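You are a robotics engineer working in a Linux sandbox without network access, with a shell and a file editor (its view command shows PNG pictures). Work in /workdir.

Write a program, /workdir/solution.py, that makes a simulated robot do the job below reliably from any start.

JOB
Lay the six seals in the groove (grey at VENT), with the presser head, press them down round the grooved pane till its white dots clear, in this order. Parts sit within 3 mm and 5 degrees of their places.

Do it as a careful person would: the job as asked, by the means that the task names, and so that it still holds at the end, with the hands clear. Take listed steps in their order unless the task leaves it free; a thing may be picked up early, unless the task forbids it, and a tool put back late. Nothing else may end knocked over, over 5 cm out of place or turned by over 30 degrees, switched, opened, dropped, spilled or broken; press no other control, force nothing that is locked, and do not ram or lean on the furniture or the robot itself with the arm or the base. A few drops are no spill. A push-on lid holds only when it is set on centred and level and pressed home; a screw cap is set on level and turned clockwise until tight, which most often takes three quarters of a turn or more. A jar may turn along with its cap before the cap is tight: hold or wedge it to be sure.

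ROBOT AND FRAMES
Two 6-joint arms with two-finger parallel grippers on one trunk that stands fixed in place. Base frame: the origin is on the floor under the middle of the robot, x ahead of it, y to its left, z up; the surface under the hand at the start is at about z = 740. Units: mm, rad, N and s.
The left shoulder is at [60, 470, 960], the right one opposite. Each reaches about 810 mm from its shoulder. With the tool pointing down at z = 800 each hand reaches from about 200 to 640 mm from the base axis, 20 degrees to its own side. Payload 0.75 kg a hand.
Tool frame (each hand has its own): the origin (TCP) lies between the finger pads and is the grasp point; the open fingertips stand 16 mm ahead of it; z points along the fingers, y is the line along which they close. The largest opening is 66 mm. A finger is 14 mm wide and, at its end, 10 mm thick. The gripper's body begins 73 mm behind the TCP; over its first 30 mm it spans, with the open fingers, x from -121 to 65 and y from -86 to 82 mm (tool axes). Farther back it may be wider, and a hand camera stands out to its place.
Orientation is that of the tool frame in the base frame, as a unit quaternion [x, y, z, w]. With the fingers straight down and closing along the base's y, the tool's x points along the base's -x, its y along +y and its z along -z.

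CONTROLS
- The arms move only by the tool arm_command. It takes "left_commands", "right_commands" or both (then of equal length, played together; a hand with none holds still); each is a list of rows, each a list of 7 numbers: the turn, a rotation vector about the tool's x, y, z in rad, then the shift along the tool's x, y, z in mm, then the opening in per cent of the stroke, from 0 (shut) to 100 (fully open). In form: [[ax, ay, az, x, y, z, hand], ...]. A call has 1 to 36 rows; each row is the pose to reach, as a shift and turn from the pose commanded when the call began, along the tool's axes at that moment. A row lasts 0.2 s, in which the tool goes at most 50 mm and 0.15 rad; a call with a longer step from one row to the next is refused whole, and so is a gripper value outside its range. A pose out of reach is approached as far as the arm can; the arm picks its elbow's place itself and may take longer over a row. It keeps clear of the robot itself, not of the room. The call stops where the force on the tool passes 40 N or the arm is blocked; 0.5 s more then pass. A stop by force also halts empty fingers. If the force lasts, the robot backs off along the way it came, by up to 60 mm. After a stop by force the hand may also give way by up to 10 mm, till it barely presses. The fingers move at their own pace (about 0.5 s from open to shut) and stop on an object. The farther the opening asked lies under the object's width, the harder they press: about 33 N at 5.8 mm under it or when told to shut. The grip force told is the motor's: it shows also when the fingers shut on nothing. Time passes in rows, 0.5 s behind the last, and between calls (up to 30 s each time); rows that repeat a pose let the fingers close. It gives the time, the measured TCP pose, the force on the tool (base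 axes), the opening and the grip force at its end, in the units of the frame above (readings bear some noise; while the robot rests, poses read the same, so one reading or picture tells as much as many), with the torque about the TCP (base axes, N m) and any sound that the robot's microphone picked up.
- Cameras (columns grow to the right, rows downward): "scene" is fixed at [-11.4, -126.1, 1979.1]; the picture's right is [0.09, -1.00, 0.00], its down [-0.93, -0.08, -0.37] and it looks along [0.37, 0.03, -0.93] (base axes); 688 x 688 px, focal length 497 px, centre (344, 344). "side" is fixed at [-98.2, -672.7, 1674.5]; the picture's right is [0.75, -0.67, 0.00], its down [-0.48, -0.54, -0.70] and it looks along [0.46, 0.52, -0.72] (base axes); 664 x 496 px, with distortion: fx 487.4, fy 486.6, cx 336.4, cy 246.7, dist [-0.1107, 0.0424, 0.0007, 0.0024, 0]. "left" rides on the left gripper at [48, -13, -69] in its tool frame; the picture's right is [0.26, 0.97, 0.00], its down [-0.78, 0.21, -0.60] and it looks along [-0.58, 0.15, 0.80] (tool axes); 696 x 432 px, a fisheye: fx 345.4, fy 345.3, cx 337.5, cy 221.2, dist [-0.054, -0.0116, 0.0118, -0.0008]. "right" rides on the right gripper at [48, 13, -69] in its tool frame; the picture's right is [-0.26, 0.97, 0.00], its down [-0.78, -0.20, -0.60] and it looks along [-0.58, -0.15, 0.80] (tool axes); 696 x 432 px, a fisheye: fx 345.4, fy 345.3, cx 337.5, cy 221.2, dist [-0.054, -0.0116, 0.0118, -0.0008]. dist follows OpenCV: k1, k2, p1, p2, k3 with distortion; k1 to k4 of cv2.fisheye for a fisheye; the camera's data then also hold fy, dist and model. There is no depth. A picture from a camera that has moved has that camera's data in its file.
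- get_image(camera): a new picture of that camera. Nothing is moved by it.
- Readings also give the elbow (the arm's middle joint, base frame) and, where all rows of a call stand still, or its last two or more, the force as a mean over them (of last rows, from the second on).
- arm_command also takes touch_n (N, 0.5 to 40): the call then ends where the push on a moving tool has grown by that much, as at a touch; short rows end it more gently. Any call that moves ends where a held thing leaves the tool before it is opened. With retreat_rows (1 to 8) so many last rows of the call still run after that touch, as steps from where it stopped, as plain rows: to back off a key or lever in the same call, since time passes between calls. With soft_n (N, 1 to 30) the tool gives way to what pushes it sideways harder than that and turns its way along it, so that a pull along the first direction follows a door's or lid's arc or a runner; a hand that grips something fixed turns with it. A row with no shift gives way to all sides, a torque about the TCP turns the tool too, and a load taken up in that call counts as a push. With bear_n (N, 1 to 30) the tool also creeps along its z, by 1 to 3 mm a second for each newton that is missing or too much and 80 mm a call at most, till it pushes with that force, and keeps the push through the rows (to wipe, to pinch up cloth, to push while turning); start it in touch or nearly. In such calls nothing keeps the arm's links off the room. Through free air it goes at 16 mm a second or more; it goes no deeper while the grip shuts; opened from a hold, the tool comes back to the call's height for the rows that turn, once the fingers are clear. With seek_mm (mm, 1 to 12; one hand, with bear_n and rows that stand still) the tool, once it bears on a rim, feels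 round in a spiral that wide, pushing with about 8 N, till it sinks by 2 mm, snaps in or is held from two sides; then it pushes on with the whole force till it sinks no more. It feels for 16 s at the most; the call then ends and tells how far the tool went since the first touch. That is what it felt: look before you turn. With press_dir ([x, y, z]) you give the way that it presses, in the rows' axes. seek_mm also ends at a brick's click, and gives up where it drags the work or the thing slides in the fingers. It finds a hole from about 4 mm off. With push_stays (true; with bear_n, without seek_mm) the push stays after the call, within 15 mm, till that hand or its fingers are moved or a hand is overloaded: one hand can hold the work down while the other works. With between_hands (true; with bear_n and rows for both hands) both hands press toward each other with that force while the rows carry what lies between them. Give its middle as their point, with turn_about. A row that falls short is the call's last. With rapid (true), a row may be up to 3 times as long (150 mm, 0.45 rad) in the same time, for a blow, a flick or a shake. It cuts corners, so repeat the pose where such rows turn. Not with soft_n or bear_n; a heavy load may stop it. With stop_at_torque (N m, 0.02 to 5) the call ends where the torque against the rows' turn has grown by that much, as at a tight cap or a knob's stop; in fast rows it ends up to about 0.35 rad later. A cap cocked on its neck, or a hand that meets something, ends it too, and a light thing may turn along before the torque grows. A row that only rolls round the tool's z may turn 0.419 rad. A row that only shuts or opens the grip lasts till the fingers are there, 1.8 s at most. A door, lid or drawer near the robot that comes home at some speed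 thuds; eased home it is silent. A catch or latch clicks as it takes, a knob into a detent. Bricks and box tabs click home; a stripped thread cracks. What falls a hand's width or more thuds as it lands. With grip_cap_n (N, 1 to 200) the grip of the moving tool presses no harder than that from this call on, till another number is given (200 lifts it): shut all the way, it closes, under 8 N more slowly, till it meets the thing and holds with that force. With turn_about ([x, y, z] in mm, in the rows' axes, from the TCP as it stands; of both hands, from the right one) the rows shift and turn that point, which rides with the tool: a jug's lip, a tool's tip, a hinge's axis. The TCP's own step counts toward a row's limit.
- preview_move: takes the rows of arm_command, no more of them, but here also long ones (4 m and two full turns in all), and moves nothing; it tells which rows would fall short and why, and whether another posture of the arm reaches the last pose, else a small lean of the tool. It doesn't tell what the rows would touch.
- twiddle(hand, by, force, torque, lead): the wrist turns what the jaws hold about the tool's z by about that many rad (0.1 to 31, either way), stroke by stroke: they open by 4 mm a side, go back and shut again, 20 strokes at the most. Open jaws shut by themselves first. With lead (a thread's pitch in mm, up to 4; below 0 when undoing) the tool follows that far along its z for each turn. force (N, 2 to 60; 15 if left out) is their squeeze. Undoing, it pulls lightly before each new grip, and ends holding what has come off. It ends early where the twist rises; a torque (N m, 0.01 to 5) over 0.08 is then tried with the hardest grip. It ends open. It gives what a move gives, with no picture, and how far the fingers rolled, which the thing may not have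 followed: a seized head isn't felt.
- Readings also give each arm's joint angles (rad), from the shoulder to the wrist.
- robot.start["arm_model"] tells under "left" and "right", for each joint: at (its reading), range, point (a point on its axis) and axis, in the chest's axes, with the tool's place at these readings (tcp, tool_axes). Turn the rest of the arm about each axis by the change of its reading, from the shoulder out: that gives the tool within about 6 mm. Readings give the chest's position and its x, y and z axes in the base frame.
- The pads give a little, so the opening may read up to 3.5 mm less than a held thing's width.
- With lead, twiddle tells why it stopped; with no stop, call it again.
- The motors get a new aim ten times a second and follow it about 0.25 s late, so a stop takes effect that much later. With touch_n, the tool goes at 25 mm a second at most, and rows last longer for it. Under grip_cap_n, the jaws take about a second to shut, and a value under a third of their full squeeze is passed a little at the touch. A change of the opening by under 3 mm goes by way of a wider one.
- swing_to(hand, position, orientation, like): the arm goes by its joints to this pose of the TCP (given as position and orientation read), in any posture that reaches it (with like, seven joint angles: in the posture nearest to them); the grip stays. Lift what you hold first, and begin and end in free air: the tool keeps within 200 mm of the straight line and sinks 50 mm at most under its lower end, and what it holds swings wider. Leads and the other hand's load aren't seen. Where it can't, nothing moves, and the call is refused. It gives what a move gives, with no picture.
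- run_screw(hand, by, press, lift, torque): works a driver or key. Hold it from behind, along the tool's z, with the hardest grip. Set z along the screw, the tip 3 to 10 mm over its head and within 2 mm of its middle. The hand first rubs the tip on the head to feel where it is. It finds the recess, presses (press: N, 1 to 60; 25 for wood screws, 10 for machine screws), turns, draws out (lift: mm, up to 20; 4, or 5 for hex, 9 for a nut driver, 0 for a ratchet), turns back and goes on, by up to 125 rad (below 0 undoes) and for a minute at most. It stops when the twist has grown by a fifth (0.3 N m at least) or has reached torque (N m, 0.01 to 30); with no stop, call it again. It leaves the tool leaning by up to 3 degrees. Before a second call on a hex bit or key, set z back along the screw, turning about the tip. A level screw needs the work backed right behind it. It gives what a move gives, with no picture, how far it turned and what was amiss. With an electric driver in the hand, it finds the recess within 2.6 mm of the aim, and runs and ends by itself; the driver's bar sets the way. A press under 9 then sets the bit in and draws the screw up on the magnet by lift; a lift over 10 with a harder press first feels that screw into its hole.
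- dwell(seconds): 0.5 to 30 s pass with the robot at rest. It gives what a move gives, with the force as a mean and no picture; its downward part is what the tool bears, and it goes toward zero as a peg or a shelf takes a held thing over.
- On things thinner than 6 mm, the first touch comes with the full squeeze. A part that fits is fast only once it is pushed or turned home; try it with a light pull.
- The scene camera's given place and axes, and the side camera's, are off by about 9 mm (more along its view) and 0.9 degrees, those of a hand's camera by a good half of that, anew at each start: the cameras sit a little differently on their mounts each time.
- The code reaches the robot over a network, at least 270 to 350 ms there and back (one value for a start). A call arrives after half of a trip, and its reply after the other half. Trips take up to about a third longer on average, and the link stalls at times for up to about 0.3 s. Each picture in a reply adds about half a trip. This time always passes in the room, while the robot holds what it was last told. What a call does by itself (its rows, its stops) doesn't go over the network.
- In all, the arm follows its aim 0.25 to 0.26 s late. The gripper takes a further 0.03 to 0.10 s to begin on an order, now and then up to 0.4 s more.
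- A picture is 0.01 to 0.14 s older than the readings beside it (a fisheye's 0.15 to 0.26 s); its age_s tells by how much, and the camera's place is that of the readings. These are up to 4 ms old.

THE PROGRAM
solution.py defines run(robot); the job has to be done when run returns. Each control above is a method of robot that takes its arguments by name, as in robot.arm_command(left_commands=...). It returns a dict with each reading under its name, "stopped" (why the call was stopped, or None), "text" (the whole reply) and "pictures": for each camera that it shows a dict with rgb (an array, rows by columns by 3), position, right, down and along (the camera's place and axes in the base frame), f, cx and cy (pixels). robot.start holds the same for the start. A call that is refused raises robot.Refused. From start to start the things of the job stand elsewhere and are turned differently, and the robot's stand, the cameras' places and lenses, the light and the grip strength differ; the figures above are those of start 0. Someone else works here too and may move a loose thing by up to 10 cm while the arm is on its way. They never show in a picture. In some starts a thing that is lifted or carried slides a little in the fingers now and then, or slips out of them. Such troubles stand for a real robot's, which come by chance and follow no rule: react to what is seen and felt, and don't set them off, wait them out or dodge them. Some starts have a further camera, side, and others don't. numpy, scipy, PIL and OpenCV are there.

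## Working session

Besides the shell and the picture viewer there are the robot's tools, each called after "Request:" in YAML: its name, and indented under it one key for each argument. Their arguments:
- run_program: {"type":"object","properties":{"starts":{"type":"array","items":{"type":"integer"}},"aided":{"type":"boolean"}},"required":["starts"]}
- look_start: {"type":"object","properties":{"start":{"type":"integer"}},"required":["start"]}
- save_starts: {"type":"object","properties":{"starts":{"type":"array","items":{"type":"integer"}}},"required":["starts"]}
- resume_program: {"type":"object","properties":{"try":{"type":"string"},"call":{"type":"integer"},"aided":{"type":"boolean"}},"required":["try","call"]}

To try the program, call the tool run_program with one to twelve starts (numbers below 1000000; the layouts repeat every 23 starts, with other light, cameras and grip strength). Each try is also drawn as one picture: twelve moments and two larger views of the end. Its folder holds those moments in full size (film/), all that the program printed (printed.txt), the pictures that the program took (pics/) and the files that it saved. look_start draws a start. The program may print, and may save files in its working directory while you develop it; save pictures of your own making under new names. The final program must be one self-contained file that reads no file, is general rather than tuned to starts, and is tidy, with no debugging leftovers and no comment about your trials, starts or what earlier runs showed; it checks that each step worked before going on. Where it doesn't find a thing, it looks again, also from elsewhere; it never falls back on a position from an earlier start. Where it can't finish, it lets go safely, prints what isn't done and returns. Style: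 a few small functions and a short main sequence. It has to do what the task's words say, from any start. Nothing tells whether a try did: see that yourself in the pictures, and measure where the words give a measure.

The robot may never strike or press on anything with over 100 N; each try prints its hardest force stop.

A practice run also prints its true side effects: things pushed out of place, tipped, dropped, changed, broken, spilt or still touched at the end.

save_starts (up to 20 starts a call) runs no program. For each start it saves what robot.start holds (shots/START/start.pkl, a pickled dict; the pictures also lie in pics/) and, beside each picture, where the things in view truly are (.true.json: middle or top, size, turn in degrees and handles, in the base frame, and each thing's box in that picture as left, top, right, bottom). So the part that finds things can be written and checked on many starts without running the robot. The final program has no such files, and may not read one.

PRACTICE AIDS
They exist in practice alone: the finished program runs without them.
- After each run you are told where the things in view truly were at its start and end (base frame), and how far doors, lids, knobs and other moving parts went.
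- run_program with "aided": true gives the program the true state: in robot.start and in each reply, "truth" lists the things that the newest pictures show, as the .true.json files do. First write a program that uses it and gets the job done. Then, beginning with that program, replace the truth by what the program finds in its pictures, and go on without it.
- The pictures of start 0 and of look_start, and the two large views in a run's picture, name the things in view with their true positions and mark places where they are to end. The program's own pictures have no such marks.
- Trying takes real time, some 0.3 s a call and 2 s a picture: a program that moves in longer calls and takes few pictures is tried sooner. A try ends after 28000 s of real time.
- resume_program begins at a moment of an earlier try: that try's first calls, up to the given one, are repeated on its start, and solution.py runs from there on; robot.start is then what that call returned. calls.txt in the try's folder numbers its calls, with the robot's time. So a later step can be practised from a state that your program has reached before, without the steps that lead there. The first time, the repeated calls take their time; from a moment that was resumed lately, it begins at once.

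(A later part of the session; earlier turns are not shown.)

View /workdir/v/m0.png

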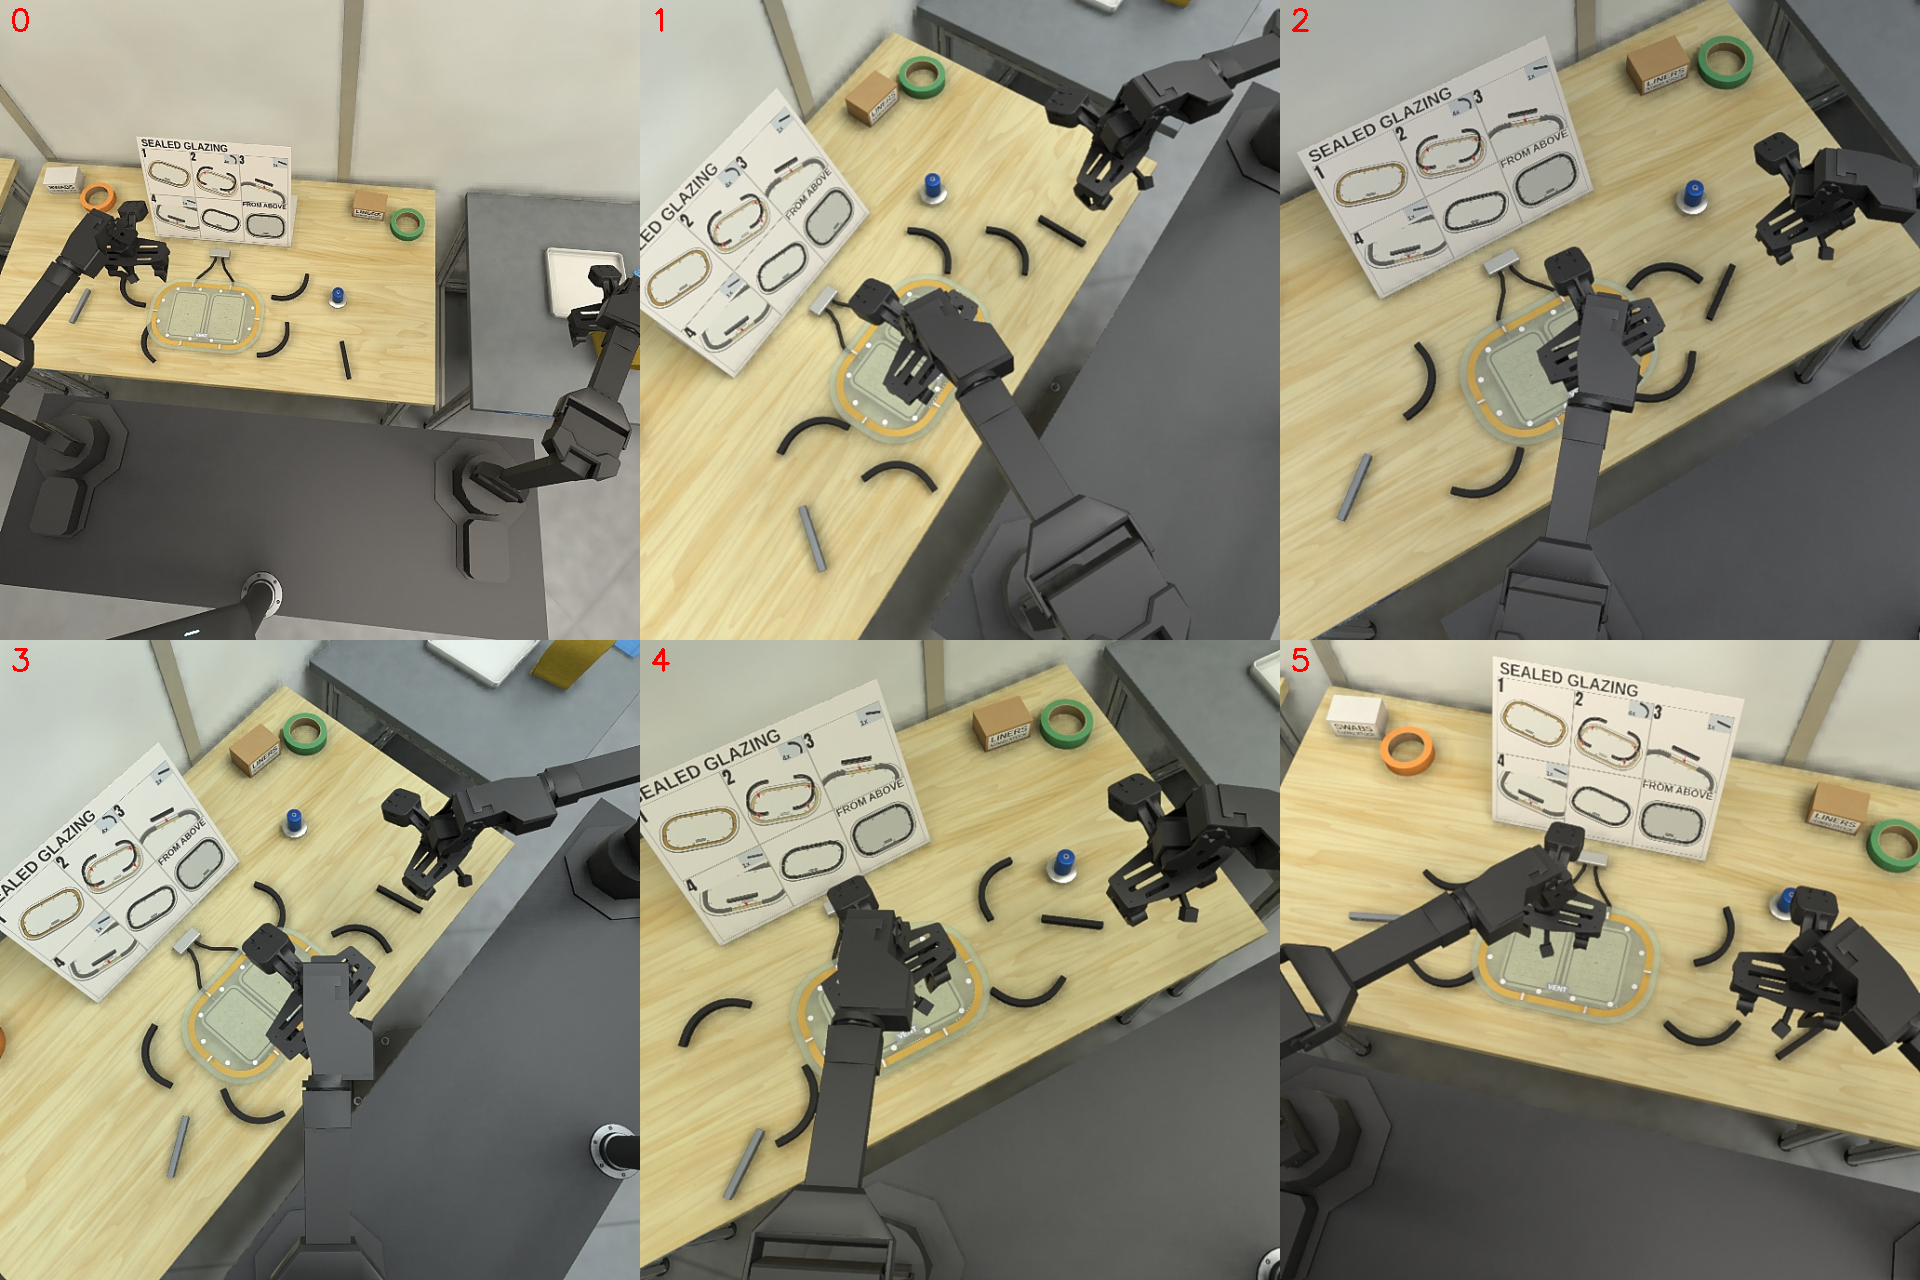

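View /workdir/v/a.png

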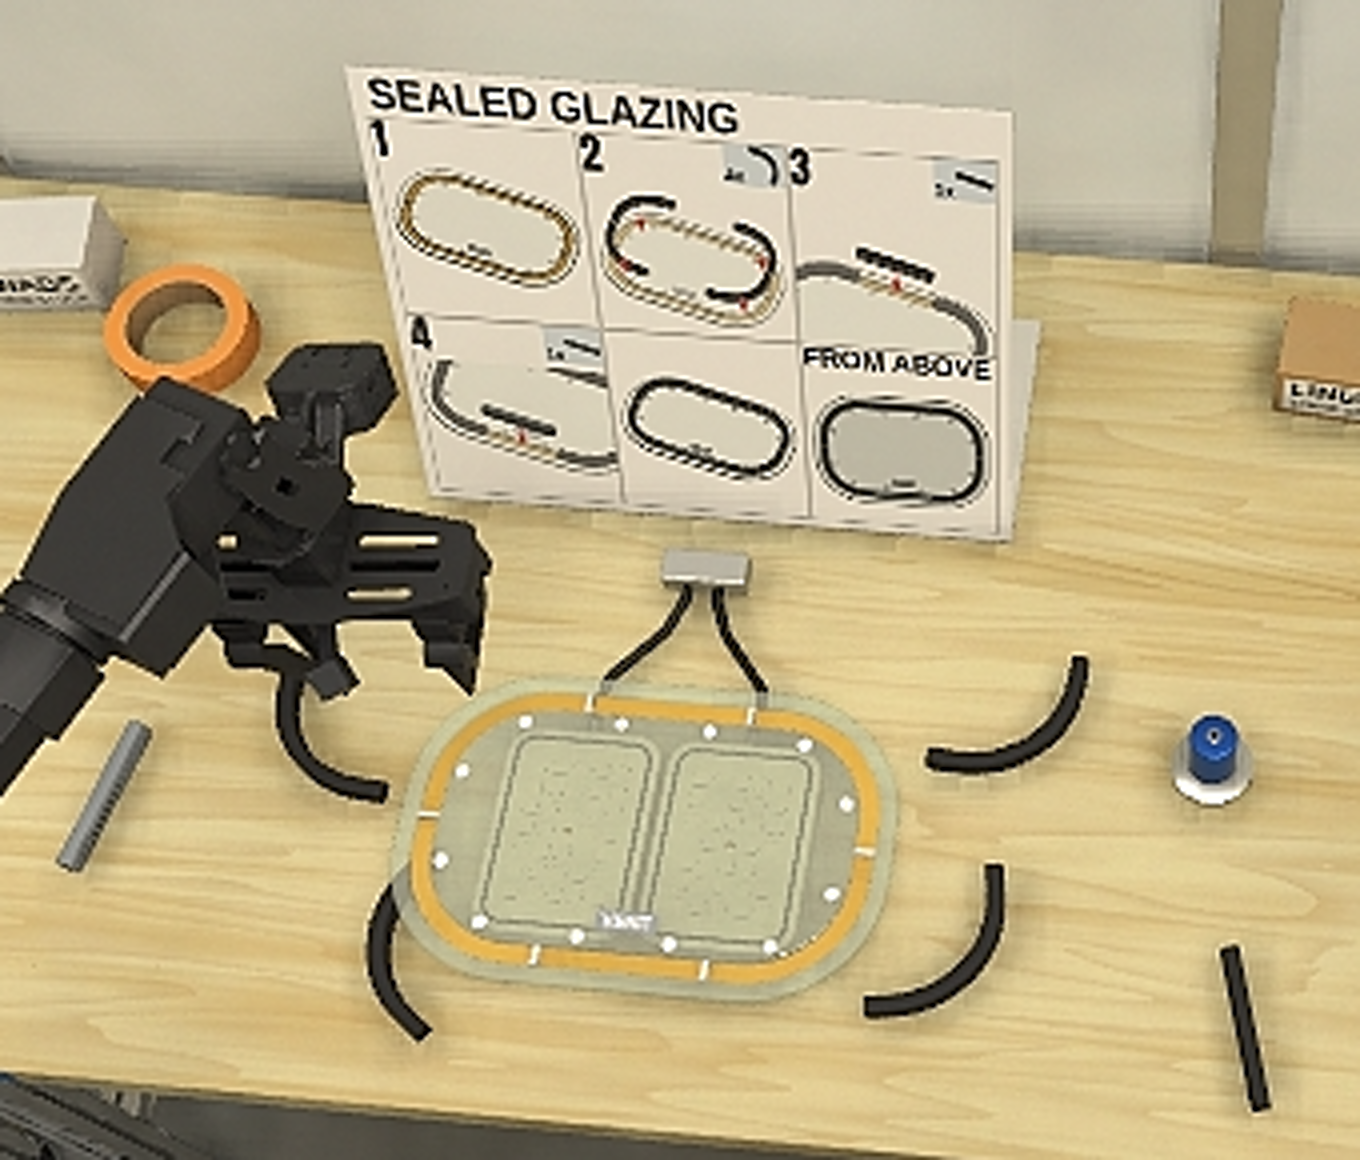

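View /workdir/v/b.png

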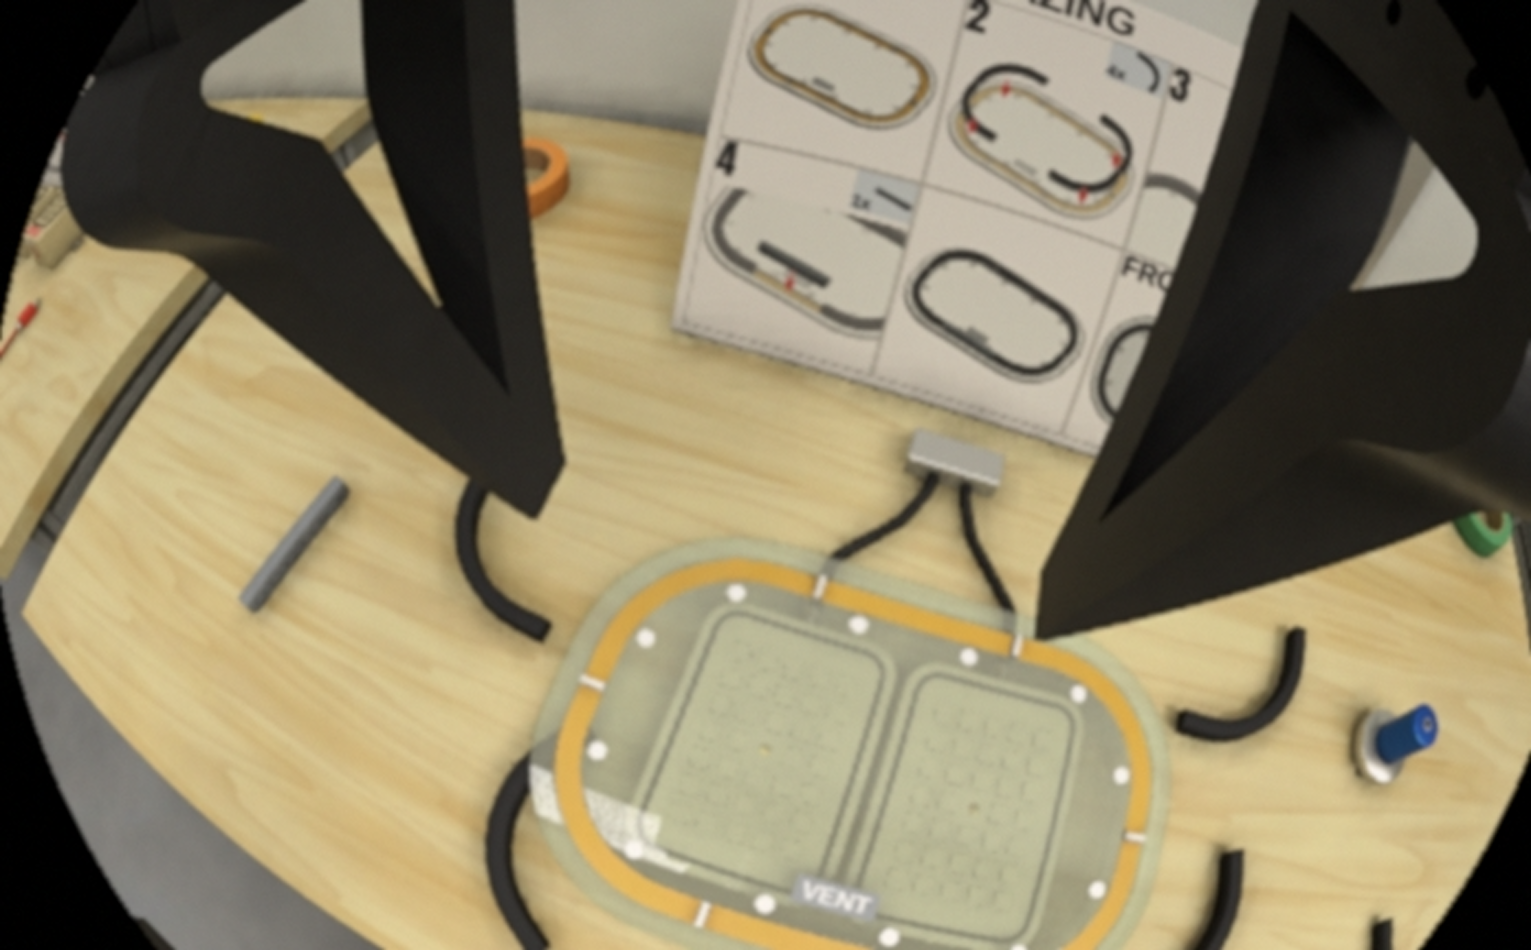

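View /workdir/v/m2.png

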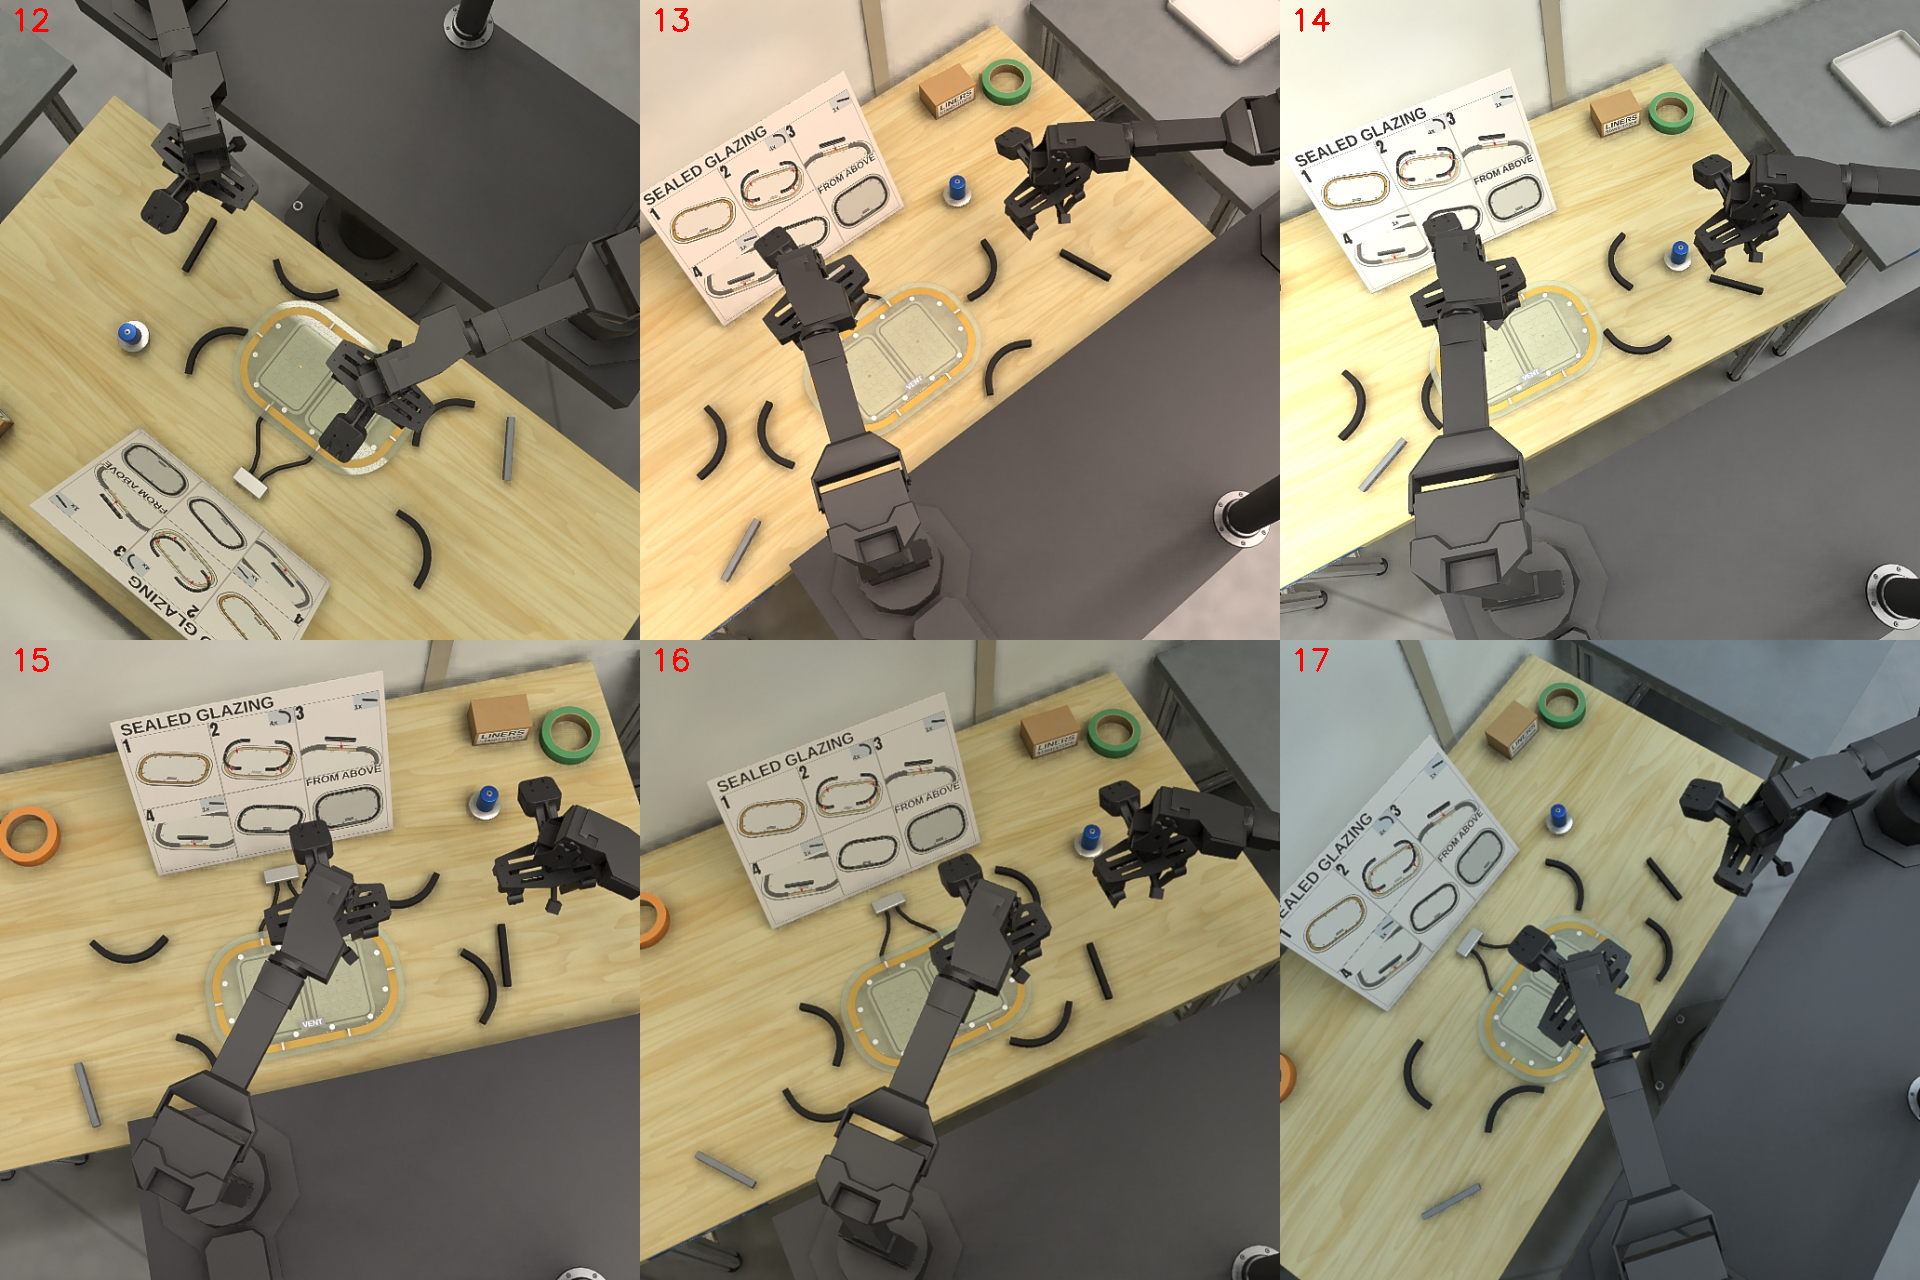

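Request:
look_start:
  start: 13

```text
t: 0.0
left_position: [377.3, 351.3, 1052.6]
left_orientation: [0.0, 1.0, 0.001, -0.005]
left_wrist_force: [-0.2, 0.4, 0.4]
left_torque: [0.03, -0.07, 0.02]
left_gripper_width: 66.2
left_finger_force: 0.1
left_joint angles: [0.358, -0.061, 0.0, 1.667, 0.002, 1.546, 0.356]
left_elbow: [101.4, 456.3, 1263.8]
right_position: [350.6, -47.0, 969.0]
right_orientation: [0.0, 1.0, -0.006, -0.003]
right_wrist_force: [0.3, -0.2, -0.4]
right_torque: [0.05, -0.03, 0.01]
right_gripper_width: 66.1
right_finger_force: 0.0
right_joint angles: [0.97, 0.588, 0.0, 1.009, 0.0, 1.559, 0.969]
right_elbow: [181.3, -293.1, 1178.7]
chest position: [0.1, 0.0, 960.0]
chest axes: [[1.0, 0.0, 0.0], [0.0, 1.0, 0.0], [0.0, 0.0, 1.0]]
pictures: runs/003_start13/pics/000_scene.png, runs/003_start13/pics/000_right.png, runs/003_start13/pics/000_left.png, runs/003_start13/pics/000_side.png
```

```bash
cd /workdir; mkdir -p exp; cat > exp/base.py <<'EOF'
import numpy as np, pickle, time, cv2
from scipy.spatial.transform import Rotation as Rot
np.set_printoptions(precision=2, suppress=True, linewidth=200)
LOG=[]
def down(yaw_deg, lean=0, lean_dir=0):
    R=Rot.from_euler('z',yaw_deg,degrees=True).as_matrix()@np.diag([-1.,1,-1])
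    a=np.radians(lean_dir)
    return Rot.from_rotvec(np.radians(lean)*np.array([np.sin(a),-np.cos(a),0])).as_matrix()@R
class Arm:
    def __init__(s,robot,side):
        s.r=robot; s.side=side; s.last=robot.start; s.grip=100.
        s.cp,s.cR=s.pose()
    def pose(s):
        return np.array(s.last[s.side+'_position'],float),Rot.from_quat(s.last[s.side+'_orientation']).as_matrix()
    def go(s,p,R=None,grip=None,step=40,hold=0,tag='',**kw):
        p=np.array(p,float); R=s.cR if R is None else R
        if grip is not None: s.grip=grip
        d=s.cR.T@(p-s.cp); w=Rot.from_matrix(s.cR.T@R).as_rotvec()
        n=int(max(1,np.ceil(np.linalg.norm(d)/step),np.ceil(np.linalg.norm(w)/0.14)))
        rows=[[*map(float,w*(i+1)/n),*map(float,d*(i+1)/n),s.grip] for i in range(n)]
        rows+= [rows[-1]]*hold
        t0=time.time()
        s.last=s.r.arm_command(**{s.side+'_commands':rows},**kw)
        s.cp,s.cR=p,R
        mp,mR=s.pose()
        print(tag,s.side,'t',s.last['t'],'cmd',p,'err',mp-p,'rot',np.degrees(Rot.from_matrix(mR@R.T).as_rotvec()),'F',s.last[s.side+'_wrist_force'],'w',s.last[s.side+'_gripper_width'],s.last[s.side+'_finger_force'],s.last['stopped'],list(s.last.get('pictures',{})))
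        LOG.append(dict(kind='move',tag=tag,side=s.side,cp=p,cR=R,reply=s.last))
        return s.last
    def pic(s,cam=None,tag=''):
        r=s.r.get_image(camera=cam or s.side)
        LOG.append(dict(kind='pic',tag=tag,side=s.side,cam=cam or s.side,cp=s.cp,cR=s.cR,reply=r,move=s.last))
        return r
def save():
    pickle.dump(LOG,open('log.pkl','wb'))
def truth(r):
    return r.get('truth')
EOF
cat > exp/e1.py <<'EOF'
def run(robot):
    L=Arm(robot,'left'); R=Arm(robot,'right')
    print(robot.start.get('truth'))
    print([m for m in dir(robot) if not m.startswith('_')])
    try:
        r=L.go([420,260,950],down(0),tag='a'); print(r['text']); print(r.keys())
        r=L.pic(); print(r['text']); print(r.keys()); print(r.get('truth'))
        L.go([380,260,880],down(0)); L.pic()
        L.go([360,260,820],down(90)); L.pic()
        L.go([360,260,795],down(90),grip=20); L.pic()
        L.go([400,330,900],down(0),grip=100); L.pic()
        # vent seal at 409,608 yaw -33
        L.go([409,608,860],down(-33)); L.pic()
        L.go([409,608,790],down(-33)); L.pic()
        L.go([409,608,790],down(57)); L.pic()
        L.go([409,608,860],down(-33));
        L.go([520,470,860],down(54)); L.pic()
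        L.go([520,470,790],down(54)); L.pic()
        L.go([520,470,790],down(-36)); L.pic()
        L.go([400,470,950],down(0));
        R.go([540,-100,860],down(30,25,35)); R.pic()
        R.go([560,-90,810],down(35,35,35)); R.pic()
        R.pic('scene')
        print(robot.preview_move(right_commands=[[0,0,0,0,0,200,100]]))
    finally:
        save()
EOF
cat exp/base.py exp/e1.py > solution.py
```

```text
(no output)
```

Request:
run_program:
  starts: [1]
  aided: true

```text
start 1: the program ran to its end; ended at 44 s after 30 calls; force stops 0; side effects: none; picture: runs/004_start1/film.png
truly, at the start (base frame, mm): corner seal middle [545.0, 45.0, 748.0], turned 163.0 degrees; corner seal middle [520.0, 470.0, 748.0], turned -126.0 degrees; corner seal middle [346.0, 445.0, 748.0], turned -155.0 degrees; corner seal middle [414.0, -38.0, 748.0], turned 159.0 degrees; straight seal middle [349.0, -124.0, 748.0], turned 178.0 degrees; vent seal middle [409.0, 608.0, 748.0], turned -33.0 degrees; presser head middle [616.0, -58.0, 769.0], turned -143.0 degrees; grooved pane middle [449.0, 260.0, 766.0], turned -90.0 degrees
truly, at the end (base frame, mm): corner seal middle [545.0, 45.0, 748.0], turned 163.0 degrees; corner seal middle [520.0, 470.0, 748.0], turned -126.0 degrees; corner seal middle [346.0, 445.0, 748.0], turned -155.0 degrees; corner seal middle [414.0, -38.0, 748.0], turned 159.0 degrees; straight seal middle [349.0, -124.0, 748.0], turned 178.0 degrees; vent seal middle [409.0, 608.0, 748.0], turned -33.0 degrees; presser head middle [616.0, -58.0, 769.0], turned -143.0 degrees; grooved pane middle [449.0, 260.0, 766.0], turned -90.0 degrees; liner carton middle [859.0, -180.0, 765.0], turned -95.0 degrees; green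 tape middle [809.0, -300.0, 752.0], turned -90.0 degrees; seal leaflet middle [797.0, 260.0, 873.0], turned -90.0 degrees
6] rot [-0.61 -0.31 -0.1 ] F [2.2, -0.4, 4.1] w 65.9 0.1 None []
 left t 35.2 cmd [520. 470. 790.] err [ 1.5 -1.4  2.1] rot [-0.4  -0.11  0.25] F [2.7, 0.5, 3.4] w 65.9 0.1 None []
 left t 37.7 cmd [400. 470. 950.] err [ 3.8 -1.  -6. ] rot [-0.46  0.57 -0.69] F [10.3, -0.3, -1.7] w 65.9 0.0 None []
 right t 40.4 cmd [ 540. -100.  860.] err [-2.8 -0.5  4.4] rot [0.07 0.55 0.09] F [-11.9, -9.4, 0.3] w 66.1 0.0 None []
 right t 42.4 cmd [560. -90. 810.] err [-2.2  4.1 10.1] rot [0.79 0.09 0.04] F [1.7, 1.8, 4.5] w 66.1 0.1 None []
{'stopped': None, 'text': 'right hand would fall short: row 1 (row 1: joint 2 at its end (1 is at the shoulder); short by 88.0 mm and 0.0 rad; no clear posture reaches the last pose from here)', 'right hand would fall short': 'row 1 (row 1: joint 2 at its end (1 is at the shoulder); short by 88.0 mm and 0.0 rad; no clear posture reaches the last pose from here)', 'truth': [{'name': 'corner seal', 'centre': [545.0, 45.0, 748.0], 'size': [135.0, 44.0, 16.0], 'yaw': 163.0, 'tilt': 0, 'foot_top_z': [740.0, 755.0]}, {'name': 'corner seal', 'centre': [520.0, 470.0, 748.0], 'size': [135.0, 44.0, 16.0], 'yaw': -126.0, 'tilt': 0, 'foot_top_z': [740.0, 755.0]}, {'name': 'corner seal', 'centre': [346.0, 445.0, 748.0], 'size': [135.0, 44.0, 16.0], 'yaw': -155.0, 'tilt': 0, 'foot_top_z': [740.0, 755.0]}, {'name': 'corner seal', 'centre': [414.0, -38.0, 748.0], 'size': [135.0, 44.0, 16.0], 'yaw': 159.0, 'tilt': 0, 'foot_top_z': [740.0, 755.0]}, {'name': 'straight seal', 'centre': [349.0, -124.0, 748.0], 'size': [108.0, 12.0, 16.0], 'yaw': 178.0, 'tilt': 0, 'foot_top_z': [740.0, 755.0]}, {'name': 'vent seal', 'centre': [409.0, 608.0, 748.0],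 'size': [108.0, 12.0, 16.0], 'yaw': -33.0, 'tilt': 0, 'foot_top_z': [740.0, 755.0]}, {'name': 'presser head', 'centre': [616.0, -58.0, 769.0], 'size': [56.0, 56.0, 58.0], 'yaw': -143.0, 'tilt': 0, 'foot_top_z': [740.0, 798.0]}, {'name': 'grooved pane', 'centre': [449.0, 260.0, 766.0], 'size': [328.0, 218.0, 9.0], 'yaw': -90.0, 'tilt': 0, 'foot_top_z': [761.0, 770.0]}, {'name': 'liner carton', 'centre': [859.0, -180.0, 765.0], 'size': [100.0, 65.0, 50.0], 'yaw': -95.0, 'tilt': 0, 'foot_top_z': [740.0, 790.0]}, {'name': 'green tape', 'centre': [809.0, -300.0, 752.0], 'size': [104.0, 104.0, 25.0], 'yaw': -90.0, 'tilt': 0, 'foot_top_z': [740.0, 765.0]}, {'name': 'seal leaflet', 'centre': [797.0, 260.0, 873.0], 'size': [420.0, 193.0, 265.0], 'yaw': -90.0, 'tilt': 0, 'foot_top_z': [740.0, 1005.0]}], 'pictures': {}}
```

```bash
cd /workdir; ls runs/004_start1 runs/004_start1/*/; cut -c1-260 runs/004_start1/printed.txt | head -90; cat runs/004_start1/calls.txt | cut -c1-200| head -8
```

```text
runs/004_start1:
calls.txt
film
film.png
log.pkl
pics
printed.txt
solution.py

runs/004_start1/film/:
00_0s.png
01_8s.png
02_8s.png
03_14s.png
04_19s.png
05_27s.png
06_27s.png
07_32s.png
08_38s.png
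09_43s.png
10_43s.png
11_44s.png

runs/004_start1/pics/:
000_left.json
000_left.png
000_right.json
000_right.png
000_scene.json
000_scene.png
000_side.json
000_side.png
002_left.json
002_left.png
004_left.json
004_left.png
007_left.json
007_left.png
009_left.json
009_left.png
012_left.json
012_left.png
014_left.json
014_left.png
016_left.json
016_left.png
019_left.json
019_left.png
023_left.json
023_left.png
025_left.json
025_left.png
028_left.json
028_left.png
032_right.json
032_right.png
034_right.json
034_right.png
035_scene.json
035_scene.png
[{'name': 'corner seal', 'centre': [545.0, 45.0, 748.0], 'size': [135.0, 44.0, 16.0], 'yaw': 163.0, 'tilt': 0, 'foot_top_z': [740.0, 755.0]}, {'name': 'corner seal', 'centre': [520.0, 470.0, 748.0], 'size': [135.0, 44.0, 16.0], 'yaw': -126.0, 'tilt': 0, 'foot_
['Refused', 'start']
a left t 1.4 cmd [420. 260. 950.] err [-2.9  3.7  2.9] rot [0.34 0.34 0.  ] F [-7.7, 5.5, -1.4] w 66.0 0.1 None []
t: 1.4
left_position: [417.1, 263.7, 952.9]
left_orientation: [0.0, 1.0, 0.003, -0.003]
left_wrist_force: [-7.7, 5.5, -1.4]
left_torque: [0.19, 0.36, -0.01]
left_gripper_width: 66.0
left_finger_force: 0.1
left_joint angles: [0.524, 0.23, 0.0, 1.63, 0.0, 1.29, 0.524]
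left_elbow: [170.9, 408.3, 1239.7]
right_position: [285.6, -46.3, 1051.8]
right_orientation: [0.0, 1.0, -0.006, -0.004]
right_wrist_force: [-1.9, -2.4, -1.3]
right_torque: [0.0, 0.01, 0.02]
right_gripper_width: 66.1
right_finger_force: 0.1
right_joint angles: [1.08, 0.463, 0.0, 0.942, 0.003, 1.752, 1.079]
right_elbow: [147.8, -305.7, 1203.4]
left joints allow a turn about the tool's z of: [3.491, -2.443]
chest position: [0.0, -0.0, 960.1]
chest axes: [[1.0, 0.0, 0.0], [0.0, 1.0, 0.0], [0.0, 0.0, 1.0]]
dict_keys(['stopped', 'text', 't', 'left_position', 'left_orientation', 'left_wrist_force', 'left_torque', 'left_gripper_width', 'left_finger_force', 'left_joint angles', 'left_elbow', 'right_position', 'right_orientation', 'right_wrist_force', 'right_torque',
taken
dict_keys(['stopped', 'text', 'taken', 'truth', 'pictures'])
[{'name': 'corner seal', 'centre': [545.0, 45.0, 748.0], 'size': [135.0, 44.0, 16.0], 'yaw': 163.0, 'tilt': 0, 'foot_top_z': [740.0, 755.0]}, {'name': 'corner seal', 'centre': [520.0, 470.0, 748.0], 'size': [135.0, 44.0, 16.0], 'yaw': -126.0, 'tilt': 0, 'foot_
 left t 3.5 cmd [380. 260. 880.] err [ 2.7 -1.3  4.2] rot [ 0.   -0.11  0.  ] F [3.7, -1.2, 4.1] w 66.0 0.1 None []
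 left t 7.6 cmd [360. 260. 820.] err [2.6 0.  4.9] rot [-0.16 -0.49 -0.16] F [2.2, -1.1, 3.7] w 66.0 0.0 None []
 left t 9.7 cmd [360. 260. 795.] err [ 2.8 -0.7  4.9] rot [-0.41 -0.57 -0.16] F [2.1, -2.3, 4.9] w 13.0 0.0 None []
 left t 13.6 cmd [400. 330. 900.] err [-3.9 -0.5 -9.9] rot [0.69 1.38 0.46] F [-0.1, -0.1, -6.4] w 65.9 0.0 None []
 left t 16.6 cmd [409. 608. 860.] err [-2.3 -5.4  1.8] rot [-0.72 -0.02  0.37] F [-8.9, -2.7, 0.5] w 65.9 0.0 None []
 left t 18.5 cmd [409. 608. 790.] err [ 3.2 -1.6  5.9] rot [-0.57 -0.31  0.12] F [1.5, 0.7, 3.2] w 65.9 0.1 None []
 left t 22.5 cmd [409. 608. 790.] err [ 2.2 -2.3  1. ] rot [-0.65 -0.48 -0.18] F [2.7, 2.1, 3.7] w 65.9 0.1 None []
 left t 26.4 cmd [409. 608. 860.] err [ -4.5  -3.5 -12.7] rot [-1.28  1.34  0.7 ] F [0.1, 1.1, -6.7] w 65.9 0.0 None []
 left t 29.5 cmd [520. 470. 860.] err [-2.1  1.3  0.2] rot [-0.61 -0.06 -0.25] F [-12.2, 0.0, 0.1] w 65.9 0.0 None []
 left t 31.3 cmd [520. 470. 790.] err [2.3 0.4 5.6] rot [-0.61 -0.31 -0.1 ] F [2.2, -0.4, 4.1] w 65.9 0.1 None []
 left t 35.2 cmd [520. 470. 790.] err [ 1.5 -1.4  2.1] rot [-0.4  -0.11  0.25] F [2.7, 0.5, 3.4] w 65.9 0.1 None []
 left t 37.7 cmd [400. 470. 950.] err [ 3.8 -1.  -6. ] rot [-0.46  0.57 -0.69] F [10.3, -0.3, -1.7] w 65.9 0.0 None []
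 right t 40.4 cmd [ 540. -100.  860.] err [-2.8 -0.5  4.4] rot [0.07 0.55 0.09] F [-11.9, -9.4, 0.3] w 66.1 0.0 None []
 right t 42.4 cmd [560. -90. 810.] err [-2.2  4.1 10.1] rot [0.79 0.09 0.04] F [1.7, 1.8, 4.5] w 66.1 0.1 None []
{'stopped': None, 'text': 'right hand would fall short: row 1 (row 1: joint 2 at its end (1 is at the shoulder); short by 88.0 mm and 0.0 rad; no clear posture reaches the last pose from here)', 'right hand would fall short': 'row 1 (row 1: joint 2 at its end 
1 1.4 s arm_command
2 1.8 s get_image
3 3.5 s arm_command
4 3.9 s get_image
5 7.6 s arm_command
6 7.9 s get_image
7 9.7 s arm_command
8 10.1 s get_image
```

```bash
cd /workdir; cat > mont.py <<'EOF'
import sys,cv2,numpy as np,glob,os
def mont(files,out,cols=2,scale=1.0,gamma=1.0):
    ims=[]
    for f in files:
        im=cv2.imread(f) if isinstance(f,str) else f
        if gamma!=1: im=(255*(im/255.)**gamma).astype(np.uint8)
        im=cv2.resize(im,None,fx=scale,fy=scale,interpolation=cv2.INTER_CUBIC if scale>1 else cv2.INTER_AREA)
        if isinstance(f,str): cv2.putText(im,os.path.basename(f)[:-4],(5,18),0,0.6,(0,0,255),2)
        ims.append(im)
    H=max(i.shape[0] for i in ims); W=max(i.shape[1] for i in ims)
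    ims=[cv2.copyMakeBorder(i,0,H-i.shape[0],0,W-i.shape[1],0) for i in ims]
    while len(ims)%cols: ims.append(np.zeros_like(ims[0]))
    cv2.imwrite(out,np.vstack([np.hstack(ims[i:i+cols]) for i in range(0,len(ims),cols)]))
if __name__=='__main__':
    mont(sys.argv[5:],sys.argv[1],int(sys.argv[2]),float(sys.argv[3]),float(sys.argv[4]))
EOF
P=runs/004_start1/pics; python3 mont.py v/a.png 2 1.3 0.8 $P/002_left.png $P/004_left.png $P/007_left.png $P/009_left.png;  python3 mont.py v/b.png 2 1.3 0.7 $P/016_left.png $P/019_left.png $P/025_left.png $P/028_left.png $P/032_right.png $P/034_right.png
```

```text
(no output)
```

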